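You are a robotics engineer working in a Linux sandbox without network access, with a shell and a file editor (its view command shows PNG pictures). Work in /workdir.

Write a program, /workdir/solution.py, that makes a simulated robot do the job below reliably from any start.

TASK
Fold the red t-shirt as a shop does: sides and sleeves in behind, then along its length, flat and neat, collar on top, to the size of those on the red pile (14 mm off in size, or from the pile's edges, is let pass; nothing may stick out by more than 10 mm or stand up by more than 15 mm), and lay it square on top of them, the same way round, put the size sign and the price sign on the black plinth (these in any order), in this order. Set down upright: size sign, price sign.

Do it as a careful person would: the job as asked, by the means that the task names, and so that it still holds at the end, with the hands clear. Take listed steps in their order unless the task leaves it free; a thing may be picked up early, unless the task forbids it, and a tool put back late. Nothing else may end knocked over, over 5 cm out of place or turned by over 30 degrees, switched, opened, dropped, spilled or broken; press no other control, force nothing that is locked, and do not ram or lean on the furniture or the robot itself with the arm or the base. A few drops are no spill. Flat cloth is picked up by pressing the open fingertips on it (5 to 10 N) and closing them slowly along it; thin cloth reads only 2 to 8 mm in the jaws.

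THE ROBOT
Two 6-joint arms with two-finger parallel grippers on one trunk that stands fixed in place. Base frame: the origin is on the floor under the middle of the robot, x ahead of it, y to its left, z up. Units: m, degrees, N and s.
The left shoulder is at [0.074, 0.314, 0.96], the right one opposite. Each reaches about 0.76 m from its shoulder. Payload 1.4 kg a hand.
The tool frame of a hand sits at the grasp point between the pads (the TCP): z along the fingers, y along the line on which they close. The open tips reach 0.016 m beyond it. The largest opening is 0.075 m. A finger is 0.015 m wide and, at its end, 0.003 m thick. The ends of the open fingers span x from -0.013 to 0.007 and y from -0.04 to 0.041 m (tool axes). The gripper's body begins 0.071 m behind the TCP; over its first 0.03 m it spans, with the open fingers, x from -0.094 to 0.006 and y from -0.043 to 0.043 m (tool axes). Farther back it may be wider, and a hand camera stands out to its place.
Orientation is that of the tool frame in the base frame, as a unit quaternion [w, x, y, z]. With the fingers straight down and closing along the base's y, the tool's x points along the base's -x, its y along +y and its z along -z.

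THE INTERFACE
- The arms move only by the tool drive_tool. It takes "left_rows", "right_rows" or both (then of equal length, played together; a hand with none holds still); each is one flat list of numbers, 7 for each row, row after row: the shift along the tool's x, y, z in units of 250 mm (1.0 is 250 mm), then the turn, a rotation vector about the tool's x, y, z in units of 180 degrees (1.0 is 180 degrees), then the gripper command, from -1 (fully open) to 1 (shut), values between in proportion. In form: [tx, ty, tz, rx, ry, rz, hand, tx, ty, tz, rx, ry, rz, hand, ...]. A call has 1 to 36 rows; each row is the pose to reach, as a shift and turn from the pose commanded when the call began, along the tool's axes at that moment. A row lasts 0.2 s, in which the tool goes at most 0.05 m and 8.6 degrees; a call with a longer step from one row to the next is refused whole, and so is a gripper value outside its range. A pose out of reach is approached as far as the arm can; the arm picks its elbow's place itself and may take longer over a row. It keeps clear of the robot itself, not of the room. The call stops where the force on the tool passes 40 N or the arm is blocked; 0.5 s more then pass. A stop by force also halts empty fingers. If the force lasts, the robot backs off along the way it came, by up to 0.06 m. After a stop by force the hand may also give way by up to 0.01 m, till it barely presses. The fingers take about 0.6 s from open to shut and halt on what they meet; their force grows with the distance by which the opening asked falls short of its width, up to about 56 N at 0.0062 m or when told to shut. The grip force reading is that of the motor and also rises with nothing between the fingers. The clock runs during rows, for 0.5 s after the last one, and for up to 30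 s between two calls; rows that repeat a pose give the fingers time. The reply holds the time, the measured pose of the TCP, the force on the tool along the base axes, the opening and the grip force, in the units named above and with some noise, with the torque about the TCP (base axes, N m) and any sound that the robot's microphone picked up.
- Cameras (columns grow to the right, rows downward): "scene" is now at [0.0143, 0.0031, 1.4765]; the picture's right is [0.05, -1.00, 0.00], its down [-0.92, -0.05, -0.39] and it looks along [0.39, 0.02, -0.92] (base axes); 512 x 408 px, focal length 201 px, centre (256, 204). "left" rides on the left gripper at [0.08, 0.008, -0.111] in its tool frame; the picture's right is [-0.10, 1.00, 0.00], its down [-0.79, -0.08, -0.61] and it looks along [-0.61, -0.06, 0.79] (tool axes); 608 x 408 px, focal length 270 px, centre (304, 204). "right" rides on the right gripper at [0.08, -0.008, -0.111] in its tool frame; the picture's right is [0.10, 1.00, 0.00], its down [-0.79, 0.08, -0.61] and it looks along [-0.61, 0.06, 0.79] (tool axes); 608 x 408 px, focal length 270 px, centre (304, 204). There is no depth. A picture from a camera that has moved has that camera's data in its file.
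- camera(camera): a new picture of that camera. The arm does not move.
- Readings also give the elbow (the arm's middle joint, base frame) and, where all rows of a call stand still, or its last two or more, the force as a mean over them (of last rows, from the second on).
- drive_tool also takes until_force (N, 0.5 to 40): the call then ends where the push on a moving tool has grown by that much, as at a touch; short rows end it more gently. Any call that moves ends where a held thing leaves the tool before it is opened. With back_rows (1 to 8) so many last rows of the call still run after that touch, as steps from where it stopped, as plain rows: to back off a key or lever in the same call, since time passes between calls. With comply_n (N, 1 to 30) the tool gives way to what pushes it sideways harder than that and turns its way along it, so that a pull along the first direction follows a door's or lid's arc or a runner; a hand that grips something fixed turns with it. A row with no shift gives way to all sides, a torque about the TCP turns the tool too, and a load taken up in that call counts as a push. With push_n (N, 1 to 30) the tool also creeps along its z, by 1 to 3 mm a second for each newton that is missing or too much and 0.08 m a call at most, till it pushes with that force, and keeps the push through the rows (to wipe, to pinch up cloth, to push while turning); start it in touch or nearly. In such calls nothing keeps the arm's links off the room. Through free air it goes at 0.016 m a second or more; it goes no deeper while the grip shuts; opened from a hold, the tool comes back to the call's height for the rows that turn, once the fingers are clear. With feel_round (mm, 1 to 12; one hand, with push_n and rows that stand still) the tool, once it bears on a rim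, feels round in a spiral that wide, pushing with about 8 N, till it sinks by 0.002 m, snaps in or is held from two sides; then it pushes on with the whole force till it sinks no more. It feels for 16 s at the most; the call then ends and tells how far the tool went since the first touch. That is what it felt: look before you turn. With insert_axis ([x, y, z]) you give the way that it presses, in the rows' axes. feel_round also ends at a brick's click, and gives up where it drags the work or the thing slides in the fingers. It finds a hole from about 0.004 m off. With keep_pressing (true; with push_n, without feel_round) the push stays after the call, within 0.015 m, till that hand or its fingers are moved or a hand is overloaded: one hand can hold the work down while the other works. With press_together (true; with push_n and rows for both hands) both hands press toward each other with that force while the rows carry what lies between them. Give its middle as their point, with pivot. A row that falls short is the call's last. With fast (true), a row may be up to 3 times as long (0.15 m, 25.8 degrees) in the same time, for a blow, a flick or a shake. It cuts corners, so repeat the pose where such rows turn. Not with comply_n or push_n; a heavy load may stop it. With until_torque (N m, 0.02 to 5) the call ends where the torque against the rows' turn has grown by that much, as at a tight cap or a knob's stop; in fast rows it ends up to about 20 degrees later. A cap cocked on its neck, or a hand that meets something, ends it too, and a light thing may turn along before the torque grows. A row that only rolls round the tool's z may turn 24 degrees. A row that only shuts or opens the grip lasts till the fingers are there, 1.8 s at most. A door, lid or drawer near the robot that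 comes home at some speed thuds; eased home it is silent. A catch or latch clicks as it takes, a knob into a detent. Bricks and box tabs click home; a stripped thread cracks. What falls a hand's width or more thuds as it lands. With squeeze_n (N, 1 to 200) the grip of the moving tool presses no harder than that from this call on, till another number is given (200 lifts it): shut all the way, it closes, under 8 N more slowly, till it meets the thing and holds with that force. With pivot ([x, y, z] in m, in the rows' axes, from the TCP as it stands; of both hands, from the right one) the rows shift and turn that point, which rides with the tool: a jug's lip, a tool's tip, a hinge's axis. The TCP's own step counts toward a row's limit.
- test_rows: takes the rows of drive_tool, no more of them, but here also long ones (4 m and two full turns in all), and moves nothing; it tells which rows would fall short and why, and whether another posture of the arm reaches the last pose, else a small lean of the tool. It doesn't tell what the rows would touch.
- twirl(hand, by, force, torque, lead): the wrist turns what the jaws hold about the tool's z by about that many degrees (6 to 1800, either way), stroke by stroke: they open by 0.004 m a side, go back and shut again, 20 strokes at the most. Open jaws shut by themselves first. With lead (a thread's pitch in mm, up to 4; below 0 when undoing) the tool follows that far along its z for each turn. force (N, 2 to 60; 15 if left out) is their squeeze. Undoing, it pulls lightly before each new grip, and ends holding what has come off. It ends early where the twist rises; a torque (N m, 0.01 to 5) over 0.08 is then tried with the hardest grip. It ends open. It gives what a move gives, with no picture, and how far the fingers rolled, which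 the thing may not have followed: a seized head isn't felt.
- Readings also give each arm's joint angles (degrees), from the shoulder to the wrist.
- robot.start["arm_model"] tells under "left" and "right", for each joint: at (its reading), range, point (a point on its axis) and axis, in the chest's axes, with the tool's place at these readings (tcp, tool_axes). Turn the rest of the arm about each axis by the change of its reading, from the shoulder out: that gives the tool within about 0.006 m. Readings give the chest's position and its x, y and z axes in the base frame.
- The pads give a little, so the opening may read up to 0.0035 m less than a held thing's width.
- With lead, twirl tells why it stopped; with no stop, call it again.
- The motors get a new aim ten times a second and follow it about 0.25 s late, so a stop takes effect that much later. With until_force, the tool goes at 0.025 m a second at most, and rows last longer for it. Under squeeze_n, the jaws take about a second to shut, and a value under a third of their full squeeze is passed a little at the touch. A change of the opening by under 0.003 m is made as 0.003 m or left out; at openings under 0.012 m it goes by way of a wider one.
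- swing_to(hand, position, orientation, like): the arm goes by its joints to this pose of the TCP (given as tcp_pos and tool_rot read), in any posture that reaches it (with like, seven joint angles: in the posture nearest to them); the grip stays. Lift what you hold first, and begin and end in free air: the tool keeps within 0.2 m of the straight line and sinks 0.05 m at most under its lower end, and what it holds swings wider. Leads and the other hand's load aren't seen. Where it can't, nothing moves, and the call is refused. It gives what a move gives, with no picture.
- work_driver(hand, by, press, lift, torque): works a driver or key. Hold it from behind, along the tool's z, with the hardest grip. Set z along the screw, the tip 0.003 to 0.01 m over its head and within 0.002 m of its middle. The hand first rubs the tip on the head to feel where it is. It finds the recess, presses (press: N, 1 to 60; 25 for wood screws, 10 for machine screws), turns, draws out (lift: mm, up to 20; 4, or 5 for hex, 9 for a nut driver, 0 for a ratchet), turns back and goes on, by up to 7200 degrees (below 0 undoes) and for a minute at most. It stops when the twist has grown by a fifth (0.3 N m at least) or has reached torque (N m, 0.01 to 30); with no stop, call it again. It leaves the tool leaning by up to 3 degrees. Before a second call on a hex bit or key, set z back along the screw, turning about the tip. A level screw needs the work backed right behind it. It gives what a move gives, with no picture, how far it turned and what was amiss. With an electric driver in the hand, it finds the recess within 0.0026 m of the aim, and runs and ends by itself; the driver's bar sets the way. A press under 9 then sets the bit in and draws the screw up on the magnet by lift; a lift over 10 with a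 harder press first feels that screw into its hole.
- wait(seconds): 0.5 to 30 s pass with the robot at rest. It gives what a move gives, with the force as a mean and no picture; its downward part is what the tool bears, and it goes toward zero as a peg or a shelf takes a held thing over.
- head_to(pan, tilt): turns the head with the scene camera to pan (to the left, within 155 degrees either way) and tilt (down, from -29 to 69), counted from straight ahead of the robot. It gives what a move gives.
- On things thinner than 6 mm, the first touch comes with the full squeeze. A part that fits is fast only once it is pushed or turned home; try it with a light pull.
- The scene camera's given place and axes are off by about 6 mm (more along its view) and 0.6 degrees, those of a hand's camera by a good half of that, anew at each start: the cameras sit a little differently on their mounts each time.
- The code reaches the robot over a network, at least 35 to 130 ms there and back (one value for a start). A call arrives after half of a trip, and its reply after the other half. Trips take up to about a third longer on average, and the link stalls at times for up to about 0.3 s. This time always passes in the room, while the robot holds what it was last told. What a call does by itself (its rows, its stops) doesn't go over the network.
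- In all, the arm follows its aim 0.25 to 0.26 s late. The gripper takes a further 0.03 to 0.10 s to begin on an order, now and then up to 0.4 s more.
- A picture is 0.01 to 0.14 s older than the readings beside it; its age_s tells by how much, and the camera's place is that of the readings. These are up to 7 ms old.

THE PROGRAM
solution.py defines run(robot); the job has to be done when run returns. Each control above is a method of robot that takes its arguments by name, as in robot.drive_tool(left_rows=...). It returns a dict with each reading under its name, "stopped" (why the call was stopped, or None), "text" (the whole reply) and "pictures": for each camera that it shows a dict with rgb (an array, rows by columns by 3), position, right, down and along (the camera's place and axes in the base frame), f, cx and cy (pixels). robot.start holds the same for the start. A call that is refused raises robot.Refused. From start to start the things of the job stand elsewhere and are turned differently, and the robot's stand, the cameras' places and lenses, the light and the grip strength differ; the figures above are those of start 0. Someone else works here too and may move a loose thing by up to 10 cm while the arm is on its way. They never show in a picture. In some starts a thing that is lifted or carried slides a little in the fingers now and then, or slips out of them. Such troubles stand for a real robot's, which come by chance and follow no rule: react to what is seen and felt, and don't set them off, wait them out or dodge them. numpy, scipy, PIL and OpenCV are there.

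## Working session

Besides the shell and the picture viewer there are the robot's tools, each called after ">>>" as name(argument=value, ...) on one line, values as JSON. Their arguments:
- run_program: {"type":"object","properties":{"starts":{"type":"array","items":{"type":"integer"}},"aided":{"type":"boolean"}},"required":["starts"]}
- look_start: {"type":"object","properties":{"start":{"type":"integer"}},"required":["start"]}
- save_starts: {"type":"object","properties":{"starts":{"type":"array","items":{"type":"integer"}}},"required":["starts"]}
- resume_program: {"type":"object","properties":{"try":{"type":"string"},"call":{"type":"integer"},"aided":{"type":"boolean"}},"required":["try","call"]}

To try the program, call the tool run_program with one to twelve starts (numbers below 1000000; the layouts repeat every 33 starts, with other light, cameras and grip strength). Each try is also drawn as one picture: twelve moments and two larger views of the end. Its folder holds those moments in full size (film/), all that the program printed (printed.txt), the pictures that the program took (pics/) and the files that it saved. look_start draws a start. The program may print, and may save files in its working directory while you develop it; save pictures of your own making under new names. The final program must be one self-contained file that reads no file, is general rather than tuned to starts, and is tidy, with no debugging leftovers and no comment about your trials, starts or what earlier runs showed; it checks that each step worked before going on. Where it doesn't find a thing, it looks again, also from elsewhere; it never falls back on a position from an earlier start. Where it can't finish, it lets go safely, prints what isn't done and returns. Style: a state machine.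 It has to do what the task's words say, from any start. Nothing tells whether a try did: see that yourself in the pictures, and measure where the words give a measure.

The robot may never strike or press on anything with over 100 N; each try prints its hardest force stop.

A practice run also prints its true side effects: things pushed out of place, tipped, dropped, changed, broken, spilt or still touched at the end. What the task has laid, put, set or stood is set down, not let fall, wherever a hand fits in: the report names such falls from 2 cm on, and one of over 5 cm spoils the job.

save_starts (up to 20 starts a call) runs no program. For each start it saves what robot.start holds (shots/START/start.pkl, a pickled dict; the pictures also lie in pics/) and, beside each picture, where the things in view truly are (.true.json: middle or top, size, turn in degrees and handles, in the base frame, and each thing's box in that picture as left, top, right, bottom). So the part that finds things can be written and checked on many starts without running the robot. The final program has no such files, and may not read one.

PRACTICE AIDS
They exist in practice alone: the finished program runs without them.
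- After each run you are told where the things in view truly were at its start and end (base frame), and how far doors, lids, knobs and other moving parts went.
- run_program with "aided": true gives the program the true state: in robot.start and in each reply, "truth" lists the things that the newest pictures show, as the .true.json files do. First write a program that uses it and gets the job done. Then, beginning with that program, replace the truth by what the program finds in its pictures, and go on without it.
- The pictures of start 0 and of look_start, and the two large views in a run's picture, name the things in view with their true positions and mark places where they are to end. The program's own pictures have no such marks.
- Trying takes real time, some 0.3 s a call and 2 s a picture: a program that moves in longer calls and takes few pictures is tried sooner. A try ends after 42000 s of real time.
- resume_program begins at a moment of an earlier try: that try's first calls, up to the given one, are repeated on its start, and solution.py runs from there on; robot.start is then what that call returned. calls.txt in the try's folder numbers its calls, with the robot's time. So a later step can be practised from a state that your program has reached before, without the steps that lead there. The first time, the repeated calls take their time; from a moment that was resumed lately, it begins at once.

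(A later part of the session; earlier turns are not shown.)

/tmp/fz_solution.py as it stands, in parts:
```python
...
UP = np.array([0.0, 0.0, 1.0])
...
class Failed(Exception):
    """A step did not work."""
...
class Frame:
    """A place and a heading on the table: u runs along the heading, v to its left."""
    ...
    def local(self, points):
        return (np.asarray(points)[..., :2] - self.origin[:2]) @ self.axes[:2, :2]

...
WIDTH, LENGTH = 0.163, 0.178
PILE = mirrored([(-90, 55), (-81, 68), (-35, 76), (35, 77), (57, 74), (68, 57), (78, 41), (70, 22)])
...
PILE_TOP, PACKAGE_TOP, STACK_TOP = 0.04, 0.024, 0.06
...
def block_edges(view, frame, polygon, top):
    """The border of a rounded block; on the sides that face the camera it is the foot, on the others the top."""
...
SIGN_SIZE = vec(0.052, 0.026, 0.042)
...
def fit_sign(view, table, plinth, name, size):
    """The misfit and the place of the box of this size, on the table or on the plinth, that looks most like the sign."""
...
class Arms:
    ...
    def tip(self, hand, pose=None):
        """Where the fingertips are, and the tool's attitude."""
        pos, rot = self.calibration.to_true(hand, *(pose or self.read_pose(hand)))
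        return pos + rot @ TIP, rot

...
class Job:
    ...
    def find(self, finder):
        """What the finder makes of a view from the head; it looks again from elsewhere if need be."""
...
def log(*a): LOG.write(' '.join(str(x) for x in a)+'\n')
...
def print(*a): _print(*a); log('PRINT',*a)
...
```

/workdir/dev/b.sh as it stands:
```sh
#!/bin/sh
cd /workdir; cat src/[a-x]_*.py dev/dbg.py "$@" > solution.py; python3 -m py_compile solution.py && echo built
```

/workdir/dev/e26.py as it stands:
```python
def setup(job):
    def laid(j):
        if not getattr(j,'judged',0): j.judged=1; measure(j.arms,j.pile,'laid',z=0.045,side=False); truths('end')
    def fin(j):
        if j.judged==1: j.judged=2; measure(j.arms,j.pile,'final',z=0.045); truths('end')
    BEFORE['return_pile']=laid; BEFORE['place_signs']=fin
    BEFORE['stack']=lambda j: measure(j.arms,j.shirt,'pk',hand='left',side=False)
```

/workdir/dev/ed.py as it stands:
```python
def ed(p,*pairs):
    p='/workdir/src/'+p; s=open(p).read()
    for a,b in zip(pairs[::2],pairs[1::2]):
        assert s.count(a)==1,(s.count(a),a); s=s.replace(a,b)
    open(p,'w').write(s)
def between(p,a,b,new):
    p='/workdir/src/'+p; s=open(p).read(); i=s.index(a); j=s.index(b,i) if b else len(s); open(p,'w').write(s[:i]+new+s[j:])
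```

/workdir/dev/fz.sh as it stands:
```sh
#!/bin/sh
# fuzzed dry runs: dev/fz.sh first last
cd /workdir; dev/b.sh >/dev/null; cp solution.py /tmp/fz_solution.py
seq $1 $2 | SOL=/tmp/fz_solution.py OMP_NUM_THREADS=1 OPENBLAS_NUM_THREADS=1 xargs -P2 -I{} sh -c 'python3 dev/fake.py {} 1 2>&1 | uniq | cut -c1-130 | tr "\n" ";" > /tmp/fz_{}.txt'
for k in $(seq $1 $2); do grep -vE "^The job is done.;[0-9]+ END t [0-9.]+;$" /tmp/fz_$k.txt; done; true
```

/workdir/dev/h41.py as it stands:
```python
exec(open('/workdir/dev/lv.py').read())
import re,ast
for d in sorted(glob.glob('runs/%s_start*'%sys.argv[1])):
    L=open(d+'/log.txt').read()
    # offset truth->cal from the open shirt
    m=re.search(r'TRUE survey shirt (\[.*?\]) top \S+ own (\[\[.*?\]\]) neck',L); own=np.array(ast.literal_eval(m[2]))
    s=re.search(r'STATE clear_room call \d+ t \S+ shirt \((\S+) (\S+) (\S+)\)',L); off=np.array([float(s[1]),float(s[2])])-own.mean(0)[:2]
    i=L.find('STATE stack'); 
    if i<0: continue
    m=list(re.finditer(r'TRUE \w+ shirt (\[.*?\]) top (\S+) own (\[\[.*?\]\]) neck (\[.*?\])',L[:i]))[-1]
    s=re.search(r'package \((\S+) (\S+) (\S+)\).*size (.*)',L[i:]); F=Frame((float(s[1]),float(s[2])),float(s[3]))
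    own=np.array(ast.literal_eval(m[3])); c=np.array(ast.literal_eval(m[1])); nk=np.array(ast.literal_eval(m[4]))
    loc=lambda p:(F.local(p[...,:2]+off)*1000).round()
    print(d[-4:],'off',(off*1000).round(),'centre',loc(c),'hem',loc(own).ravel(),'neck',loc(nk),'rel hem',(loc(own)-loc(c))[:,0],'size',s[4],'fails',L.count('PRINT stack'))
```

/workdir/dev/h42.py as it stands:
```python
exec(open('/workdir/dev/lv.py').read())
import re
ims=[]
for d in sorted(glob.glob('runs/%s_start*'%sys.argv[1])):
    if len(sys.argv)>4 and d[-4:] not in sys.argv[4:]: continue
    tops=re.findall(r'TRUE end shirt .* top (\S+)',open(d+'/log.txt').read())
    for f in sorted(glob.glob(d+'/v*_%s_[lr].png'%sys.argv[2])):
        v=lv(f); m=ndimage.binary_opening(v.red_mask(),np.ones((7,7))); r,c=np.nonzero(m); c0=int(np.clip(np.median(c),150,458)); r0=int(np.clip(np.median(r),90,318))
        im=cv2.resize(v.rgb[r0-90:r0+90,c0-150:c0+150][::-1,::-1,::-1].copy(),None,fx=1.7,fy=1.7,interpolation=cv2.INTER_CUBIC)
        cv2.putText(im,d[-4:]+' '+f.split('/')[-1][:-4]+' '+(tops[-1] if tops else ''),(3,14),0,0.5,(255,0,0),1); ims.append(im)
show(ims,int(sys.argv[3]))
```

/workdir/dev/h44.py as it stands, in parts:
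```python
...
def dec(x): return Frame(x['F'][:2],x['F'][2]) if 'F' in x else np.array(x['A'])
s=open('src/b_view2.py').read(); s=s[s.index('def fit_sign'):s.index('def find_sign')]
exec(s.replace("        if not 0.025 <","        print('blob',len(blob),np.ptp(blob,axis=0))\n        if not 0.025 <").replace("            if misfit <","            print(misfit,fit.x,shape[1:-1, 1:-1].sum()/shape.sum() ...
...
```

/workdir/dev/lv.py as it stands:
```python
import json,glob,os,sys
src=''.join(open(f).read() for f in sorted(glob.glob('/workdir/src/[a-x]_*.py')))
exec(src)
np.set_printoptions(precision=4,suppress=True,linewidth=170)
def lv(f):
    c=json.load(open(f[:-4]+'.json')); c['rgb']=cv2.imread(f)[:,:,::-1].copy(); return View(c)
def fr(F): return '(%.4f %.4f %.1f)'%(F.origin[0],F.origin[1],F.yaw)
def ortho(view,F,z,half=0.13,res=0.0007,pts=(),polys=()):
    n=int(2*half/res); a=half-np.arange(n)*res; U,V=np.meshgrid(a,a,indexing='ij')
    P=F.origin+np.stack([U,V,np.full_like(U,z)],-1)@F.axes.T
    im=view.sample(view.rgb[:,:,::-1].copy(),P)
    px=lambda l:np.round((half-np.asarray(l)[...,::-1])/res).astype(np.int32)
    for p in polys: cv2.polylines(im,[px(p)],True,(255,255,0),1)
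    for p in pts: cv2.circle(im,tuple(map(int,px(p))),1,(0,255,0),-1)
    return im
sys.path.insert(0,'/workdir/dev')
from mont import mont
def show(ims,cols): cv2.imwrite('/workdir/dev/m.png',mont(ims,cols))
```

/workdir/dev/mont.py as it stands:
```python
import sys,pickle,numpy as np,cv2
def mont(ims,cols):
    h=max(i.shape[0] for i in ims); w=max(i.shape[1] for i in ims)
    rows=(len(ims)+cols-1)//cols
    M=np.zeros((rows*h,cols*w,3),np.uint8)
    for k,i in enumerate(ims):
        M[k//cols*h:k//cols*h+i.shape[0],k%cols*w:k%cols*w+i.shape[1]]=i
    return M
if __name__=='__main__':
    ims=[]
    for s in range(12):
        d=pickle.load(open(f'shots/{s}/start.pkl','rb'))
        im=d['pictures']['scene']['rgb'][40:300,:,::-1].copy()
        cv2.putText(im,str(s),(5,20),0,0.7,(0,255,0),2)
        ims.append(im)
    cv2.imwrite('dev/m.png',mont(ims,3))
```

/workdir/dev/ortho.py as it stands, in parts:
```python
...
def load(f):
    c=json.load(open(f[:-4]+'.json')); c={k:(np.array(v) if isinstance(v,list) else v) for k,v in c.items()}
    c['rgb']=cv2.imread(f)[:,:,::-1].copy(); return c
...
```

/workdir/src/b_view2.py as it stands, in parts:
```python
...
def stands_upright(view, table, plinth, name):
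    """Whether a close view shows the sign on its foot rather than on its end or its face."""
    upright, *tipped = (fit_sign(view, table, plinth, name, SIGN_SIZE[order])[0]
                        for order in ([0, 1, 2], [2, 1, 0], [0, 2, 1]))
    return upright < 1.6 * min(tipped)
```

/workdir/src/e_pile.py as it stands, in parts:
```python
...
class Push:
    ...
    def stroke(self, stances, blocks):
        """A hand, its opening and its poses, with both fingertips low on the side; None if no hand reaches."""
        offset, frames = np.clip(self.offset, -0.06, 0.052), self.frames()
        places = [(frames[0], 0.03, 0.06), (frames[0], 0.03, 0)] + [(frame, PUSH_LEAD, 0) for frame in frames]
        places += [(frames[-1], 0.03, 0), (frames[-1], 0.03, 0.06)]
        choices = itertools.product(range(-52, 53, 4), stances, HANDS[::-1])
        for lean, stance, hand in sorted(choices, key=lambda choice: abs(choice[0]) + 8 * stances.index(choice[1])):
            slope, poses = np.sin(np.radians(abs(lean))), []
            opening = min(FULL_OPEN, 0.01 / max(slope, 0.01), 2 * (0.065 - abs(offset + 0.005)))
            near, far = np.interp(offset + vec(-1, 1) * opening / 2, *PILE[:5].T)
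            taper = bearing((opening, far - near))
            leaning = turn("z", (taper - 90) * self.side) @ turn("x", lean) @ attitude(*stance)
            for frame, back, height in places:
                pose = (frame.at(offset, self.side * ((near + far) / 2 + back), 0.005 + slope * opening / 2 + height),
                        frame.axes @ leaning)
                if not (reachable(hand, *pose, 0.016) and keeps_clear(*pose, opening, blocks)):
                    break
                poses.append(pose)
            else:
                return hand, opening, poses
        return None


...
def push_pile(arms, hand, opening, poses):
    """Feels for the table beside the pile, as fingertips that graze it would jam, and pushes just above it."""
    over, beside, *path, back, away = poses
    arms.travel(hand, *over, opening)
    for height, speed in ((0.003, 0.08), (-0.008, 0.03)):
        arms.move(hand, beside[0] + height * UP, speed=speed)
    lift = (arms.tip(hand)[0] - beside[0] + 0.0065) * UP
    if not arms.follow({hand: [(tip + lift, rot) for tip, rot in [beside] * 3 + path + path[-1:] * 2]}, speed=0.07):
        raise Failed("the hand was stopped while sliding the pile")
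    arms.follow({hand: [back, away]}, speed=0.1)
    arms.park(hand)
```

View /workdir/dev/m.png

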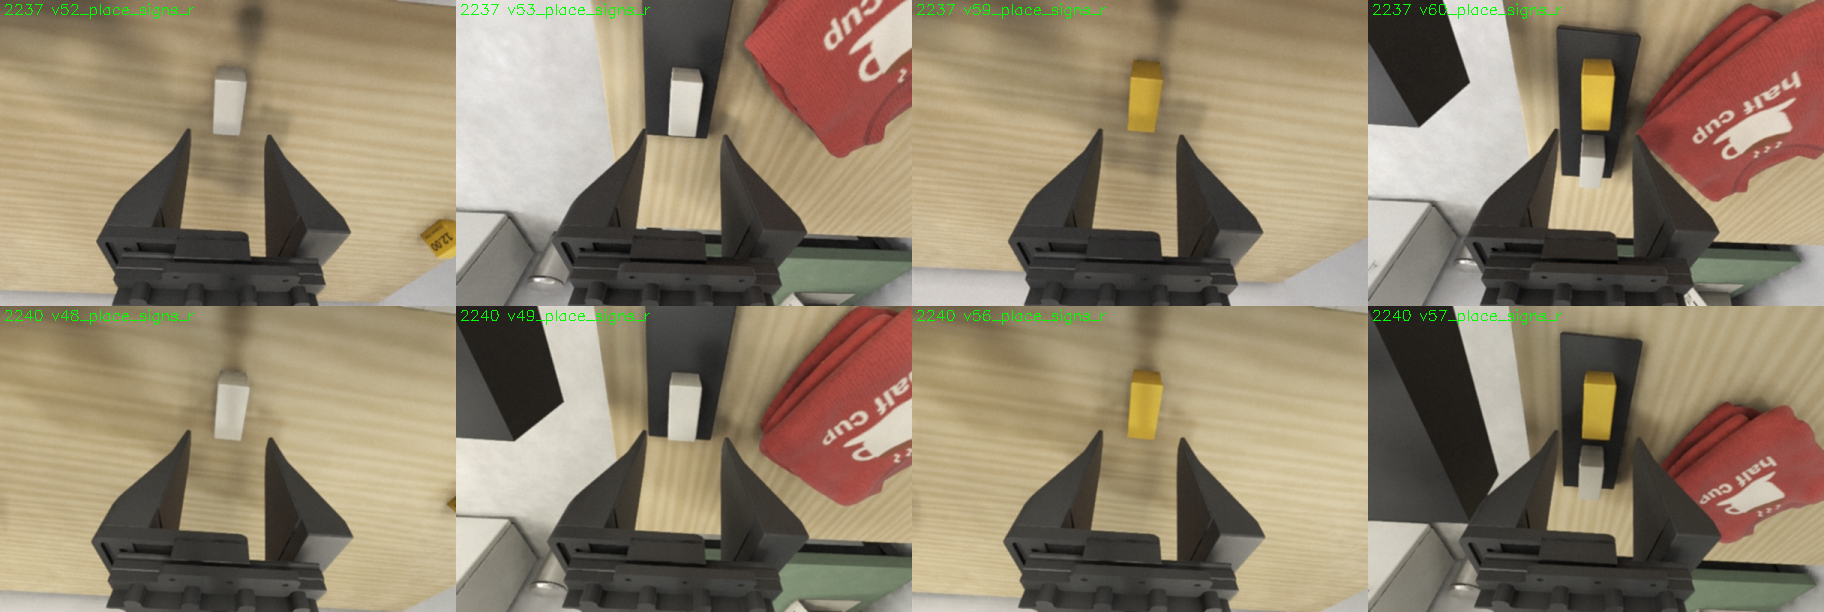

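```bash
cd /workdir; cat > dev/h53.py <<'E'
exec(open('/workdir/dev/lv.py').read())
def dec(x):
    if isinstance(x,list): return [dec(v) for v in x]
    if isinstance(x,dict): return Frame(x['F'][:2],x['F'][2]) if 'F' in x else np.array(x['A']) if 'A' in x else {k:dec(v) for k,v in x['D'].items()}
    return x
import re
if __name__=='__main__':
  for d in sorted(glob.glob('runs/%s_start*'%sys.argv[1])):
    try: J=json.load(open(d+'/states.json'))[-1]['job']
    except: continue
    table,plinth=dec(J['table']),dec(J['plinth']); L=open(d+'/log.txt').read(); o=''
    P=re.findall(r'pic (v\d+_place_signs_r)\n(?:  sign (\w+ sign))?',L); name=None
    for f,n in P:
        if n: name=n; continue
        v=lv(d+'/'+f+'.png'); m=[fit_sign(v,table,plinth,name,SIGN_SIZE[k])[0] for k in ([0,1,2],[2,1,0],[0,2,1])]
        o+=' | %s %s r=%.2f'%(name[0],np.round(m,3),m[0]/min(m[1:]))
    print(d[-4:],o)
E
python3 dev/h53.py '0[56][60]'; python3 - <<'E'
import glob,re,numpy as np
for run in ('055','056','060'):
  R=[]
  for d in sorted(glob.glob('/workdir/runs/'+run+'_start*/')):
    try: L=open(d+'log.txt').read()
    except: continue
    i=L.find('STATE return_pile')
    for m in re.finditer(r'PUSH (\w+) open (\d+) z \[(.*?)\] .*\n((?:  #.*\n)+)',L):
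        rows=[r for r in m[4].split('\n') if r]
        P=lambda r:([float(x) for x in re.search(r'tip=\[(.*?)\]',r)[1].split()],[float(x) for x in re.search(r'd=\[(.*?)\]',r)[1].split()],[float(x) for x in re.search(r'F=\[(.*?)\]',r)[1].split(',')],int(re.search(r'n=(\d+)',r)[1]))
        o=[P(r) for r in rows]; k=next((j for j in range(2,len(o)) if o[j][3]>2),None)
        if k is None or 'NOTOK' in rows[k]: continue
        lo=o[0][0][2]-o[0][1][2]-65
        if lo>6: continue
        R.append((m.start()>i>0,o[k-1][0][2]-lo,o[k][0][2]-lo,o[k][0][2]-lo-o[k][1][2]))
  R=np.array(R)
  for r in (0,1): print(run,r,(R[:,0]==r).sum(),'start,end,aim',np.percentile(R[R[:,0]==r,1:],(5,50,95),axis=0).T.round(1).tolist())
E
```

```text
2079 
2081 
2084 
2086 
2092 
2095 
2098 
2099 
2105 
2111 
2188  | s [0.127 0.129 0.25 ] r=0.98 | p [0.01  0.017 0.25 ] r=0.63
2189  | s [0.082 0.082 0.25 ] r=1.00 | p [0.007 0.011 0.25 ] r=0.66
2190  | s [0.086 0.085 0.25 ] r=1.01 | p [0.007 0.008 0.25 ] r=0.88
2192 
2193  | p [0.009 0.016 0.25 ] r=0.57 | s [0.25 0.25 0.25] r=1.00
2195  | s [0.055 0.059 0.25 ] r=0.94 | p [0.007 0.01  0.25 ] r=0.74
2196  | p [0.008 0.009 0.25 ] r=0.87 | s [0.09 0.12 0.25] r=0.75
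2199  | s [0.082 0.082 0.25 ] r=1.00 | p [0.008 0.008 0.25 ] r=0.99
2200 
2202  | p [0.007 0.008 0.25 ] r=0.93 | s [0.11  0.13  0.242] r=0.85
2203  | s [0.073 0.07  0.25 ] r=1.05 | p [0.008 0.009 0.25 ] r=0.90
2206  | s [0.085 0.047 0.232] r=1.79 | p [0.006 0.01  0.25 ] r=0.62
2215  | p [0.007 0.007 0.25 ] r=0.99 | s [0.083 0.122 0.25 ] r=0.68
2219  | s [0.172 0.179 0.25 ] r=0.96 | p [0.004 0.013 0.25 ] r=0.34
2224  | s [0.011 0.028 0.249] r=0.41 | p [0.006 0.011 0.25 ] r=0.54
2225  | s [0.08  0.079 0.25 ] r=1.01 | p [0.007 0.009 0.25 ] r=0.77
2230  | p [0.007 0.014 0.25 ] r=0.51 | s [0.172 0.198 0.25 ] r=0.87
2231  | p [0.009 0.008 0.234] r=1.14 | s [0.25 0.25 0.25] r=1.00
2233  | s [0.152 0.15  0.25 ] r=1.02 | p [0.039 0.024 0.25 ] r=1.58
2234  | p [0.01  0.006 0.25 ] r=1.52 | s [0.108 0.137 0.09 ] r=1.20
2236  | s [0.104 0.105 0.25 ] r=0.99 | p [0.007 0.009 0.25 ] r=0.73
2237  | s [0.098 0.097 0.25 ] r=1.01 | p [0.01  0.005 0.25 ] r=1.95
2240  | s [0.069 0.07  0.25 ] r=0.99 | p [0.012 0.007 0.25 ] r=1.70
2242  | p [0.011 0.014 0.25 ] r=0.74 | s [0.161 0.18  0.25 ] r=0.90
055 0 28 start,end,aim [[3.7, 4.9, 5.8], [1.5, 2.9, 5.2], [2.3, 3.9, 5.8]]
055 1 28 start,end,aim [[3.6, 4.8, 5.9], [3.7, 4.7, 7.2], [3.1, 4.2, 5.7]]
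056 0 27 start,end,aim [[3.6, 4.9, 5.9], [2.8, 3.7, 6.1], [3.5, 4.7, 6.0]]
056 1 26 start,end,aim [[3.5, 5.3, 6.6], [3.4, 5.1, 6.9], [2.1, 4.6, 6.1]]
060 0 33 start,end,aim [[-1.9, -0.0, 1.6], [3.2, 5.5, 8.5], [4.4, 6.3, 8.1]]
060 1 39 start,end,aim [[1.5, 3.1, 17.1], [6.7, 8.7, 23.4], [8.0, 9.5, 23.5]]
```

```bash
cd /workdir; cat > dev/h54.py <<'E'
__name__='x'
exec(open('/workdir/dev/h53.py').read())
for d in sorted(glob.glob('runs/%s_start*'%sys.argv[1])):
    try: S=json.load(open(d+'/states.json'))
    except: continue
    a=[s for s in S if s['state']=='flatten']; b=[s for s in S if s['state']=='place_signs']
    if not a or not b: continue
    o=''
    for pile,f in ((dec(a[0]['job']['pile']),sorted(glob.glob(d+'/v*_flatten_s.png'))),(dec(b[0]['job']['pile']),sorted(glob.glob(d+'/v*_return_pile_s.png')))):
        if not f: continue
        e=block_edges(lv(f[-1]),pile,PILE,STACK_TOP); o+=' %s'%((np.percentile(np.abs(pile.local(e)),98,axis=0)-(LENGTH/2,WIDTH/2))*1000).round()
    print(d[-4:],o,end=' |')
E
python3 dev/h54.py 056; python3 dev/h54.py 060; python3 dev/h41.py 060; grep -h "TRUE end shirt" runs/060*/log.txt | cut -c1-60 | tr '\n' ';'
```

```text
2188  [5. 1.] [4. 2.] |2189  [ 5. -1.] [ 7. -3.] |2190  [ 5. -2.] [ 5. -2.] |2193  [6. 2.] [ 4. -4.] |2195  [2. 5.] [4. 1.] |2196  [6. 1.] [7. 3.] |2199  [5. 2.] [ 4. -1.] |2202  [6. 0.] [ 4. -1.] |2203  [ 7. -2.] [ 5. -2.] |2206  [4. 6.] [6. 3.] |2215  [ 4. 10.] [1. 7.] |2219  [ 4. -3.] [8. 3.] |2224  [ 3. -2.] [3. 3.] |2225  [ 3. -1.] [4. 3.] |2230  [8. 2.] [9. 1.] |2231  [4. 0.] [5. 3.] |2233  [ 7. -1.] [ 4. -2.] |2234  [ 5. -3.] [2. 1.] |2236  [ 6. -1.] [ 6. -1.] |2237  [6. 1.] [3. 9.] |2240  [4. 3.] [4. 6.] |2242  [ 4. -2.] [4. 2.] |2215 off [-5.  9.] centre [-13.  -0.] hem [ 46.  -6.  61. -21.] neck [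 74. -12.] rel hem [59. 74.] size [164. 158.] fails 0
2219 off [-12.  -4.] centre [-10.   2.] hem [ 45.  15.  54. -40.] neck [80.  0.] rel hem [55. 64.] size [170. 164.] fails 0
2224 off [-7. -1.] centre [-13.   2.] hem [ 63.  10.  60. -29.] neck [73.  8.] rel hem [76. 73.] size [169. 161.] fails 0
2225 off [-11.  -1.] centre [-10.   0.] hem [ 55.  12.  63. -33.] neck [77.  3.] rel hem [65. 73.] size [173. 159.] fails 0
2230 off [-15.  -1.] centre [-14.   2.] hem [ 53.  14.  57. -38.] neck [75. -6.] rel hem [67. 71.] size [176. 164.] fails 0
2231 off [-1. -4.] centre [-10.   1.] hem [ 51.  10.  63. -28.] neck [77. -4.] rel hem [61. 73.] size [170. 153.] fails 0
2233 off [-2. -0.] centre [-12.   0.] hem [49. 16. 46. -7.] neck [ 76. -11.] rel hem [61. 58.] size [166. 159.] fails 0
2234 off [14.  3.] centre [-11.   3.] hem [ 55.  19.  62. -35.] neck [78. -5.] rel hem [66. 73.] size [172. 156.] fails 0
2236 off [ 6. -2.] centre [-9.  4.] hem [ 56.  15.  57. -34.] neck [81.  2.] rel hem [65. 66.] size [174. 167.] fails 0
2237 off [-1.  4.] centre [-12.   3.] hem [ 57.  18.  53. -29.] neck [76. -1.] rel hem [69. 65.] size [171. 167.] fails 0
2240 off [-12.  -0.] centre [-11.   1.] hem [ 55.  16.  50. -30.] neck [78. -9.] rel hem [66. 61.] size [167. 170.] fails 0
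2242 off [10.  0.] centre [-10.   2.] hem [ 54.  20.  57. -31.] neck [79.  7.] rel hem [64. 67.] size [173. 159.] fails 0
  TRUE end shirt [0.555, -0.145, 0.792] top 0.811 own [[0.61;  TRUE end shirt [0.582, -0.292, 0.792] top 0.81 own [[0.641;  TRUE end shirt [0.478, -0.112, 0.791] top 0.807 own [[0.53;  TRUE end shirt [0.563, -0.528, 0.791] top 0.808 own [[0.62;  TRUE end shirt [0.573, -0.117, 0.79] top 0.807 own [[0.643;  TRUE end shirt [0.642, -0.386, 0.79] top 0.808 own [[0.716;  TRUE end shirt [0.515, -0.122, 0.791] top 0.807 own [[0.58;  TRUE end shirt [0.58, -0.432, 0.791] top 0.807 own [[0.649;  TRUE end shirt [0.491, -0.122, 0.791] top 0.809 own [[0.55;  TRUE end shirt [0.568, -0.494, 0.783] top 0.813 own [[0.63;  TRUE end shirt [0.586, -0.118, 0.791] top 0.807 own [[0.64;  TRUE end shirt [0.677, -0.456, 0.791] top 0.807 own [[0.73;  TRUE end shirt [0.39, -0.119, 0.791] top 0.809 own [[0.446;  TRUE end shirt [0.388, -0.476, 0.791] top 0.809 own [[0.44;  TRUE end shirt [0.427, -0.123, 0.791] top 0.816 own [[0.49;  TRUE end shirt [0.406, -0.47, 0.791] top 0.815 own [[0.475;  TRUE end shirt [0.446, -0.117, 0.791] top 0.81 own [[0.508;  TRUE end shirt [0.492, -0.394, 0.791] top 0.81 own [[0.548;  TRUE end shirt [0.432, -0.122, 0.79] top 0.81 own [[0.498,;  TRUE end shirt [0.419, -0.458, 0.791] top 0.811 own [[0.48;  TRUE end shirt [0.452, -0.118, 0.792] top 0.811 own [[0.51;  TRUE end shirt [0.45, -0.435, 0.792] top 0.811 own [[0.514;  TRUE end shirt [0.473, -0.12, 0.79] top 0.806 own [[0.534,;  TRUE end shirt [0.525, -0.303, 0.79] top 0.806 own [[0.59,;
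```

```bash
cd /workdir; python3 - <<'E'
exec(open('/workdir/dev/ed.py').read())
ed('e_pile.py','''    lift = (arms.tip(hand)[0] - beside[0] + 0.0065) * UP
''','''    felt = arms.tip(hand)[0][2] - beside[0][2]
    if felt > 0.007:
        raise Failed("the fingers came down on the pile")
    lift = np.clip(felt + 0.003, -0.001, 0.0025) * UP
''','0.01 / max(slope, 0.01)','0.008 / max(slope, 0.01)')
ed('b_view2.py','return upright < 1.6 * min(tipped)','return upright < 1.4 * min(tipped) + 0.01')
E
python3 dev/h42.py 060 finalside 4; timeout 500 dev/fz.sh 33 80
```

```text
(no output)
```

View /workdir/dev/m.png

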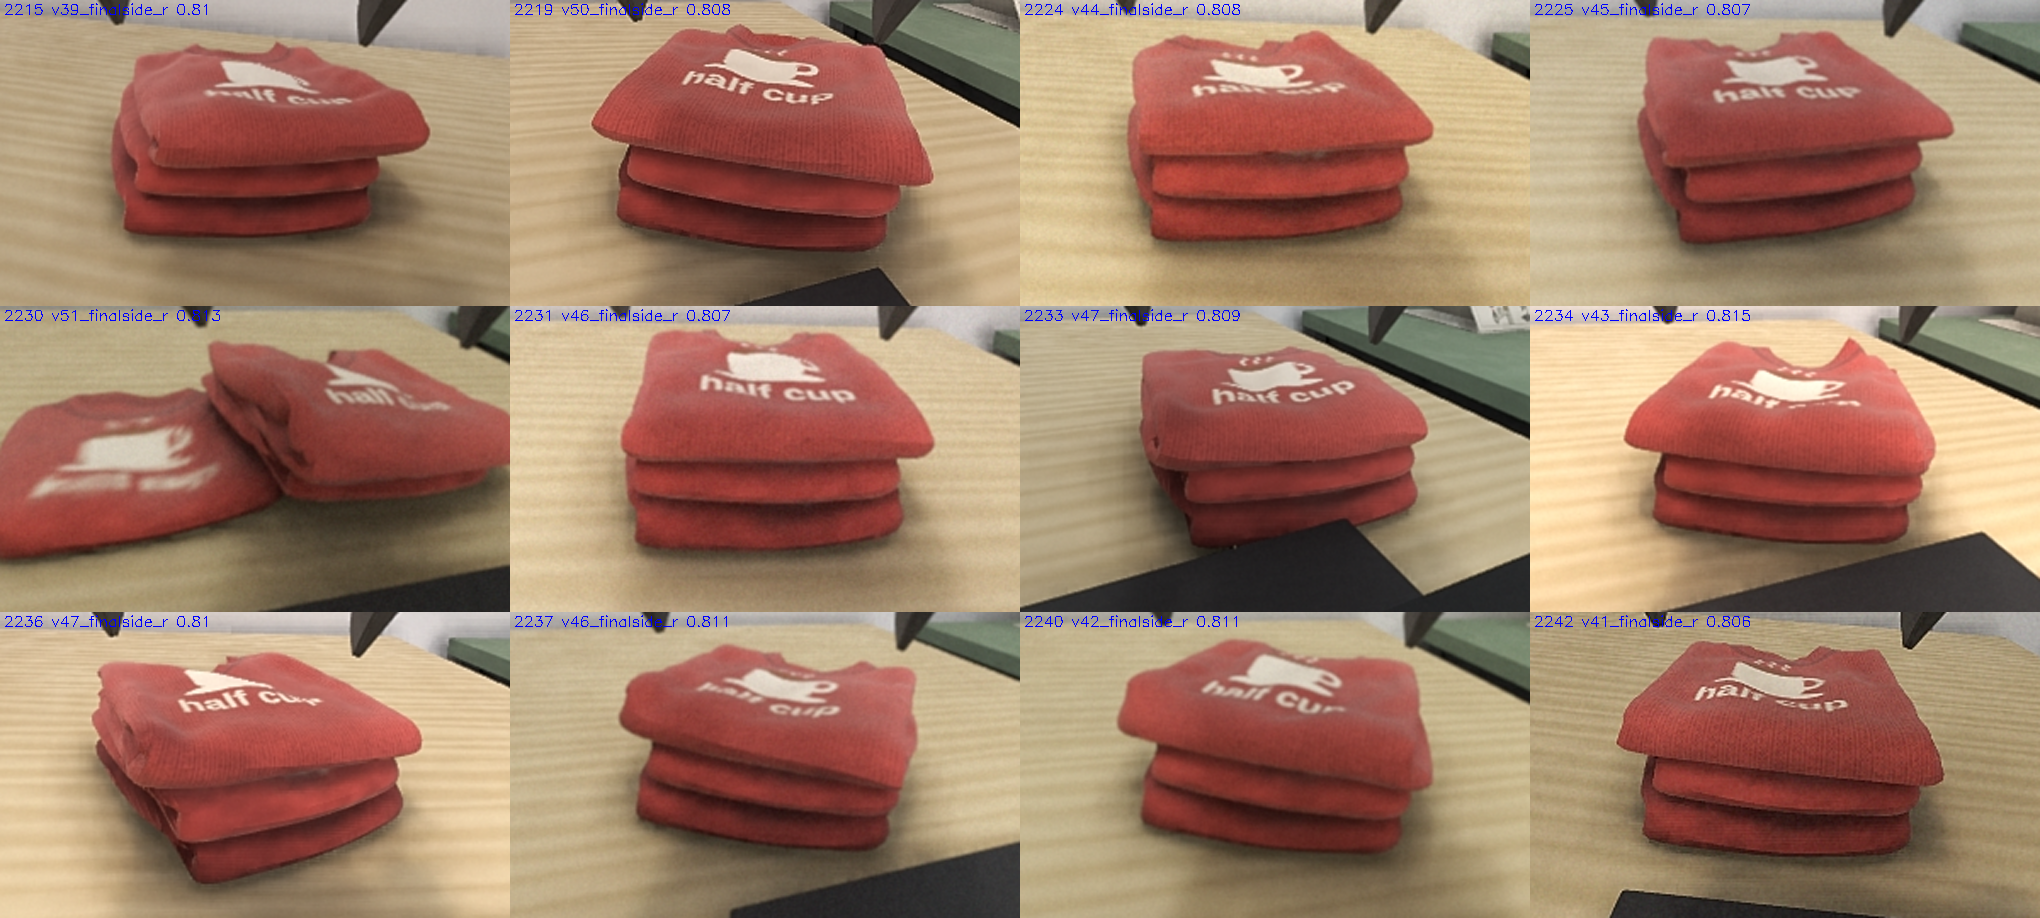

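```bash
cd /workdir; dev/b.sh dev/e26.py
```

```text
built
```

>>> run_program(starts=[2230,2200,2203,2135,2244,2245,2246,2247,2249,2250,2251,2253], aided=true)

```text
start 2230: the program ran to its end; ended at 732 s after 342 calls; force stops 0; side effects: none; picture: runs/061_start2230/film.png
truly, at the start (base frame, m): red t-shirt middle [0.588, -0.093, 0.742], its own corners (two of the hem, then the upper outer ends) [[0.416, -0.241, 0.742], [0.396, 0.028, 0.745], [0.659, 0.122, 0.743], [0.691, -0.295, 0.743]], the middle of its top edge [0.748, -0.081, 0.742], 100% lying open; size sign middle [0.396, 0.2, 0.761], turned -114.0 degrees; black plinth top [0.415, -0.44, 0.755], turned -90.0 degrees; price sign middle [0.482, 0.339, 0.761], turned 150.0 degrees; folded red t-shirt middle [0.568, -0.46, 0.77], turned -56.0 degrees; folded red t-shirt middle [0.561, -0.46, 0.75], turned -59.0 degrees
truly, at the end (base frame, m): red t-shirt middle [0.57, -0.458, 0.791], its own corners (two of the hem, then the upper outer ends) [[0.628, -0.437, 0.79], [0.624, -0.468, 0.789], [0.593, -0.414, 0.794], [0.577, -0.484, 0.788]], the middle of its top edge [0.664, -0.429, 0.778], 31% lying open; size sign middle [0.411, -0.395, 0.776], turned 90.0 degrees; black plinth top [0.415, -0.44, 0.755], turned -90.0 degrees; price sign middle [0.41, -0.482, 0.776], turned 91.0 degrees
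The job is done.

start 2200: the program ran to its end; ended at 675 s after 328 calls; force stops 0; side effects: none; picture: runs/061_start2200/film.png
truly, at the start (base frame, m): red t-shirt middle [0.473, -0.021, 0.742], its own corners (two of the hem, then the upper outer ends) [[0.327, -0.194, 0.742], [0.265, 0.068, 0.745], [0.511, 0.202, 0.743], [0.607, -0.204, 0.743]], the middle of its top edge [0.63, 0.016, 0.742], 100% lying open; size sign middle [0.247, 0.277, 0.761], turned -47.0 degrees; black plinth top [0.265, -0.39, 0.755], turned -90.0 degrees; price sign middle [0.406, 0.27, 0.761], turned -65.0 degrees
truly, at the end (base frame, m): red t-shirt middle [0.389, -0.479, 0.792], its own corners (two of the hem, then the upper outer ends) [[0.445, -0.487, 0.79], [0.458, -0.511, 0.791], [0.402, -0.424, 0.793], [0.386, -0.489, 0.785]], the middle of its top edge [0.478, -0.491, 0.782], 28% lying open; size sign middle [0.25, -0.432, 0.776], turned -89.0 degrees; black plinth top [0.265, -0.39, 0.755], turned -90.0 degrees; price sign middle [0.261, -0.35, 0.776], turned 86.0 degrees; folded red t-shirt middle [0.405, -0.481, 0.77], turned -100.0 degrees; folded red t-shirt middle [0.401, -0.488, 0.75], turned -98.0 degrees
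The job is done.

start 2203: the program ran to its end; ended at 638 s after 312 calls; force stops 0; side effects: none; picture: runs/061_start2203/film.png
truly, at the start (base frame, m): red t-shirt middle [0.473, -0.074, 0.742], its own corners (two of the hem, then the upper outer ends) [[0.291, -0.209, 0.742], [0.29, 0.06, 0.745], [0.56, 0.135, 0.743], [0.561, -0.283, 0.743]], the middle of its top edge [0.633, -0.074, 0.742], 100% lying open; size sign middle [0.357, 0.118, 0.761], turned -39.0 degrees; black plinth top [0.315, -0.44, 0.755], turned -90.0 degrees; price sign middle [0.593, 0.217, 0.761], turned 30.0 degrees; folded red t-shirt middle [0.498, -0.396, 0.77], turned -60.0 degrees; folded red t-shirt middle [0.492, -0.393, 0.75], turned -63.0 degrees
truly, at the end (base frame, m): red t-shirt middle [0.493, -0.391, 0.791], its own corners (two of the hem, then the upper outer ends) [[0.554, -0.353, 0.79], [0.576, -0.404, 0.791], [0.478, -0.362, 0.794], [0.482, -0.401, 0.785]], the middle of its top edge [0.576, -0.369, 0.782], 28% lying open; size sign middle [0.315, -0.483, 0.776], turned -89.0 degrees; black plinth top [0.315, -0.44, 0.755], turned -90.0 degrees; price sign middle [0.313, -0.398, 0.776], turned -90.0 degrees; folded red t-shirt middle [0.503, -0.391, 0.77], turned -77.0 degrees; folded red t-shirt middle [0.502, -0.39, 0.75], turned -75.0 degrees
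The job is done.

start 2135: the program ran to its end; ended at 666 s after 315 calls; force stops 0; side effects: none; picture: runs/061_start2135/film.png
truly, at the start (base frame, m): red t-shirt middle [0.458, -0.104, 0.742], its own corners (two of the hem, then the upper outer ends) [[0.282, -0.247, 0.742], [0.269, 0.022, 0.745], [0.535, 0.109, 0.743], [0.555, -0.309, 0.743]], the middle of its top edge [0.618, -0.096, 0.742], 100% lying open; size sign middle [0.339, 0.4, 0.761], turned -74.0 degrees; black plinth top [0.265, -0.44, 0.755], turned -90.0 degrees; price sign middle [0.273, 0.266, 0.761], turned -132.0 degrees; folded red t-shirt middle [0.433, -0.483, 0.77], turned -118.0 degrees; folded red t-shirt middle [0.431, -0.48, 0.75], turned -121.0 degrees
truly, at the end (base frame, m): red t-shirt middle [0.401, -0.468, 0.791], its own corners (two of the hem, then the upper outer ends) [[0.468, -0.472, 0.788], [0.451, -0.527, 0.793], [0.432, -0.441, 0.794], [0.398, -0.506, 0.788]], the middle of its top edge [0.474, -0.517, 0.782], 29% lying open; size sign middle [0.261, -0.393, 0.776], turned -90.0 degrees; black plinth top [0.265, -0.44, 0.755], turned -90.0 degrees; price sign middle [0.251, -0.477, 0.776], turned 89.0 degrees; folded red t-shirt middle [0.407, -0.472, 0.77], turned -115.0 degrees; folded red t-shirt middle [0.404, -0.479, 0.75], turned -114.0 degrees
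Not done: standing the size sign upright

start 2244: the program ran to its end; ended at 603 s after 288 calls; force stops 0; side effects: none; picture: runs/061_start2244/film.png
truly, at the start (base frame, m): red t-shirt middle [0.572, 0.029, 0.742], its own corners (two of the hem, then the upper outer ends) [[0.392, -0.109, 0.742], [0.387, 0.16, 0.745], [0.655, 0.24, 0.743], [0.663, -0.179, 0.743]], the middle of its top edge [0.732, 0.032, 0.742], 100% lying open; size sign middle [0.403, 0.256, 0.761], turned -17.0 degrees; black plinth top [0.415, -0.34, 0.755], turned -90.0 degrees; price sign middle [0.531, 0.432, 0.761], turned -111.0 degrees; folded red t-shirt middle [0.573, -0.278, 0.77], turned -105.0 degrees; folded red t-shirt middle [0.57, -0.282, 0.75], turned -108.0 degrees
truly, at the end (base frame, m): red t-shirt middle [0.554, -0.26, 0.791], its own corners (two of the hem, then the upper outer ends) [[0.626, -0.271, 0.792], [0.597, -0.303, 0.791], [0.596, -0.238, 0.795], [0.556, -0.297, 0.785]], the middle of its top edge [0.634, -0.285, 0.782], 29% lying open; size sign middle [0.415, -0.379, 0.776], turned -90.0 degrees; black plinth top [0.415, -0.34, 0.755], turned -90.0 degrees; price sign middle [0.403, -0.294, 0.776], turned 90.0 degrees
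The job is done.

start 2245: the program ran to its end; ended at 631 s after 309 calls; force stops 0; side effects: none; picture: runs/061_start2245/film.png
truly, at the start (base frame, m): red t-shirt middle [0.494, -0.059, 0.742], its own corners (two of the hem, then the upper outer ends) [[0.298, -0.172, 0.742], [0.327, 0.095, 0.745], [0.604, 0.14, 0.743], [0.558, -0.276, 0.743]], the middle of its top edge [0.653, -0.076, 0.742], 100% lying open; size sign middle [0.399, 0.316, 0.761], turned -104.0 degrees; black plinth top [0.315, -0.44, 0.755], turned -90.0 degrees; price sign middle [0.472, 0.218, 0.761], turned -118.0 degrees; folded red t-shirt middle [0.488, -0.425, 0.77], turned -94.0 degrees; folded red t-shirt middle [0.484, -0.426, 0.75], turned -97.0 degrees
truly, at the end (base frame, m): red t-shirt middle [0.46, -0.419, 0.79], its own corners (two of the hem, then the upper outer ends) [[0.53, -0.409, 0.79], [0.523, -0.452, 0.791], [0.489, -0.388, 0.794], [0.472, -0.456, 0.789]], the middle of its top edge [0.546, -0.434, 0.782], 29% lying open; size sign middle [0.318, -0.485, 0.776], turned 90.0 degrees; black plinth top [0.315, -0.44, 0.755], turned -90.0 degrees; price sign middle [0.317, -0.398, 0.776], turned 91.0 degrees; folded red t-shirt middle [0.468, -0.421, 0.77], turned -97.0 degrees; folded red t-shirt middle [0.466, -0.429, 0.75], turned -97.0 degrees
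The job is done.

start 2246: the program ran to its end; ended at 600 s after 284 calls; force stops 0; side effects: none; picture: runs/061_start2246/film.png
truly, at the start (base frame, m): red t-shirt middle [0.473, 0.026, 0.742], its own corners (two of the hem, then the upper outer ends) [[0.303, -0.124, 0.742], [0.279, 0.144, 0.745], [0.541, 0.243, 0.743], [0.579, -0.174, 0.743]], the middle of its top edge [0.633, 0.041, 0.742], 100% lying open; size sign middle [0.25, 0.457, 0.761], turned -86.0 degrees; black plinth top [0.265, -0.34, 0.755], turned -90.0 degrees; price sign middle [0.262, 0.312, 0.761], turned 153.0 degrees
truly, at the end (base frame, m): red t-shirt middle [0.511, -0.331, 0.79], its own corners (two of the hem, then the upper outer ends) [[0.582, -0.308, 0.79], [0.569, -0.364, 0.79], [0.54, -0.298, 0.794], [0.521, -0.372, 0.789]], the middle of its top edge [0.598, -0.353, 0.782], 29% lying open; size sign middle [0.268, -0.3, 0.776], turned 88.0 degrees; black plinth top [0.265, -0.34, 0.755], turned -90.0 degrees; price sign middle [0.267, -0.382, 0.776], turned 90.0 degrees
The job is done.

start 2247: the program ran to its end; ended at 598 s after 288 calls; force stops 0; side effects: none; picture: runs/061_start2247/film.png
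truly, at the start (base frame, m): red t-shirt middle [0.45, 0.018, 0.742], its own corners (two of the hem, then the upper outer ends) [[0.262, -0.109, 0.742], [0.274, 0.16, 0.745], [0.546, 0.223, 0.743], [0.528, -0.195, 0.743]], the middle of its top edge [0.61, 0.011, 0.742], 100% lying open; size sign middle [0.302, 0.262, 0.761], turned 51.0 degrees; black plinth top [0.315, -0.39, 0.755], turned -90.0 degrees; price sign middle [0.414, 0.347, 0.761], turned 16.0 degrees; folded red t-shirt middle [0.567, -0.352, 0.77], turned -86.0 degrees; folded red t-shirt middle [0.566, -0.347, 0.75], turned -88.0 degrees
truly, at the end (base frame, m): red t-shirt middle [0.557, -0.346, 0.791], its own corners (two of the hem, then the upper outer ends) [[0.621, -0.333, 0.789], [0.621, -0.367, 0.791], [0.575, -0.307, 0.795], [0.556, -0.367, 0.786]], the middle of its top edge [0.644, -0.349, 0.782], 29% lying open; size sign middle [0.313, -0.342, 0.776], turned -89.0 degrees; black plinth top [0.315, -0.39, 0.755], turned -90.0 degrees; price sign middle [0.315, -0.428, 0.776], turned -89.0 degrees
The job is done.

start 2249: the program ran to its end; ended at 608 s after 296 calls; force stops 0; side effects: none; picture: runs/061_start2249/film.png
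truly, at the start (base frame, m): red t-shirt middle [0.512, 0.01, 0.742], its own corners (two of the hem, then the upper outer ends) [[0.347, -0.146, 0.742], [0.315, 0.122, 0.745], [0.573, 0.228, 0.743], [0.624, -0.187, 0.743]], the middle of its top edge [0.671, 0.03, 0.742], 100% lying open; size sign middle [0.466, 0.455, 0.761], turned -97.0 degrees; black plinth top [0.365, -0.34, 0.755], turned -90.0 degrees; price sign middle [0.373, 0.26, 0.761], turned -153.0 degrees
truly, at the end (base frame, m): red t-shirt middle [0.575, -0.295, 0.792], its own corners (two of the hem, then the upper outer ends) [[0.64, -0.284, 0.791], [0.638, -0.313, 0.79], [0.611, -0.261, 0.796], [0.566, -0.297, 0.785]], the middle of its top edge [0.664, -0.306, 0.782], 28% lying open; size sign middle [0.362, -0.295, 0.776], turned 90.0 degrees; black plinth top [0.365, -0.34, 0.755], turned -90.0 degrees; price sign middle [0.361, -0.38, 0.776], turned 90.0 degrees
The job is done.

start 2250: the program ran to its end; ended at 635 s after 309 calls; force stops 0; side effects: none; picture: runs/061_start2250/film.png
truly, at the start (base frame, m): red t-shirt middle [0.447, -0.099, 0.742], its own corners (two of the hem, then the upper outer ends) [[0.254, -0.215, 0.742], [0.279, 0.053, 0.745], [0.555, 0.101, 0.743], [0.515, -0.315, 0.743]], the middle of its top edge [0.608, -0.114, 0.742], 100% lying open; size sign middle [0.339, 0.141, 0.761], turned 160.0 degrees; black plinth top [0.315, -0.44, 0.755], turned -90.0 degrees; price sign middle [0.385, 0.23, 0.761], turned 163.0 degrees; folded red t-shirt middle [0.579, -0.403, 0.77], turned -81.0 degrees; folded red t-shirt middle [0.577, -0.396, 0.75], turned -84.0 degrees
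truly, at the end (base frame, m): red t-shirt middle [0.557, -0.399, 0.791], its own corners (two of the hem, then the upper outer ends) [[0.622, -0.377, 0.79], [0.623, -0.413, 0.792], [0.576, -0.363, 0.794], [0.561, -0.424, 0.787]], the middle of its top edge [0.646, -0.398, 0.782], 29% lying open; size sign middle [0.318, -0.397, 0.776], turned 88.0 degrees; black plinth top [0.315, -0.44, 0.755], turned -90.0 degrees; price sign middle [0.316, -0.481, 0.776], turned 90.0 degrees
The job is done.

start 2251: the program ran to its end; ended at 555 s after 286 calls; force stops 0; side effects: tee pile was pushed out of place; picture: runs/061_start2251/film.png
truly, at the start (base frame, m): red t-shirt middle [0.538, -0.023, 0.742], its own corners (two of the hem, then the upper outer ends) [[0.35, -0.15, 0.742], [0.364, 0.119, 0.744], [0.635, 0.181, 0.743], [0.616, -0.236, 0.743]], the middle of its top edge [0.698, -0.031, 0.742], 100% lying open; size sign middle [0.366, 0.262, 0.761], turned 30.0 degrees; black plinth top [0.365, -0.44, 0.755], turned -90.0 degrees; price sign middle [0.405, 0.138, 0.761], turned 33.0 degrees; folded red t-shirt middle [0.583, -0.371, 0.77], turned -101.0 degrees; folded red t-shirt middle [0.58, -0.375, 0.75], turned -103.0 degrees
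truly, at the end (base frame, m): red t-shirt middle [0.542, -0.128, 0.79], its own corners (two of the hem, then the upper outer ends) [[0.582, -0.104, 0.788], [0.593, -0.141, 0.79], [0.557, -0.089, 0.797], [0.562, -0.163, 0.789]], the middle of its top edge [0.628, -0.116, 0.754], 30% lying open; size sign middle [0.368, 0.359, 0.761], turned -1.0 degrees; black plinth top [0.365, -0.44, 0.755], turned -90.0 degrees; price sign middle [0.489, 0.385, 0.761], turned -1.0 degrees
return_pile: no folded red t-shirt in view
return_pile: no folded red t-shirt in view
return_pile: no folded red t-shirt in view
return_pile: no folded red t-shirt in view
Not done: standing the signs on the plinth, sliding the pile back

start 2253: the program ran to its end; ended at 632 s after 296 calls; force stops 0; side effects: none; picture: runs/061_start2253/film.png
truly, at the start (base frame, m): red t-shirt middle [0.483, -0.062, 0.742], its own corners (two of the hem, then the upper outer ends) [[0.304, -0.202, 0.742], [0.297, 0.067, 0.745], [0.564, 0.149, 0.743], [0.576, -0.269, 0.743]], the middle of its top edge [0.643, -0.057, 0.742], 100% lying open; size sign middle [0.389, 0.121, 0.761], turned -124.0 degrees; black plinth top [0.365, -0.44, 0.755], turned -90.0 degrees; price sign middle [0.585, 0.33, 0.761], turned -101.0 degrees; folded red t-shirt middle [0.56, -0.39, 0.77], turned -73.0 degrees; folded red t-shirt middle [0.557, -0.383, 0.75], turned -76.0 degrees
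truly, at the end (base frame, m): red t-shirt middle [0.542, -0.388, 0.791], its own corners (two of the hem, then the upper outer ends) [[0.603, -0.366, 0.79], [0.611, -0.407, 0.79], [0.544, -0.338, 0.795], [0.556, -0.415, 0.788]], the middle of its top edge [0.635, -0.383, 0.782], 29% lying open; size sign middle [0.362, -0.399, 0.776], turned 89.0 degrees; black plinth top [0.365, -0.44, 0.755], turned -90.0 degrees; price sign middle [0.362, -0.484, 0.776], turned -89.0 degrees
The job is done.
```

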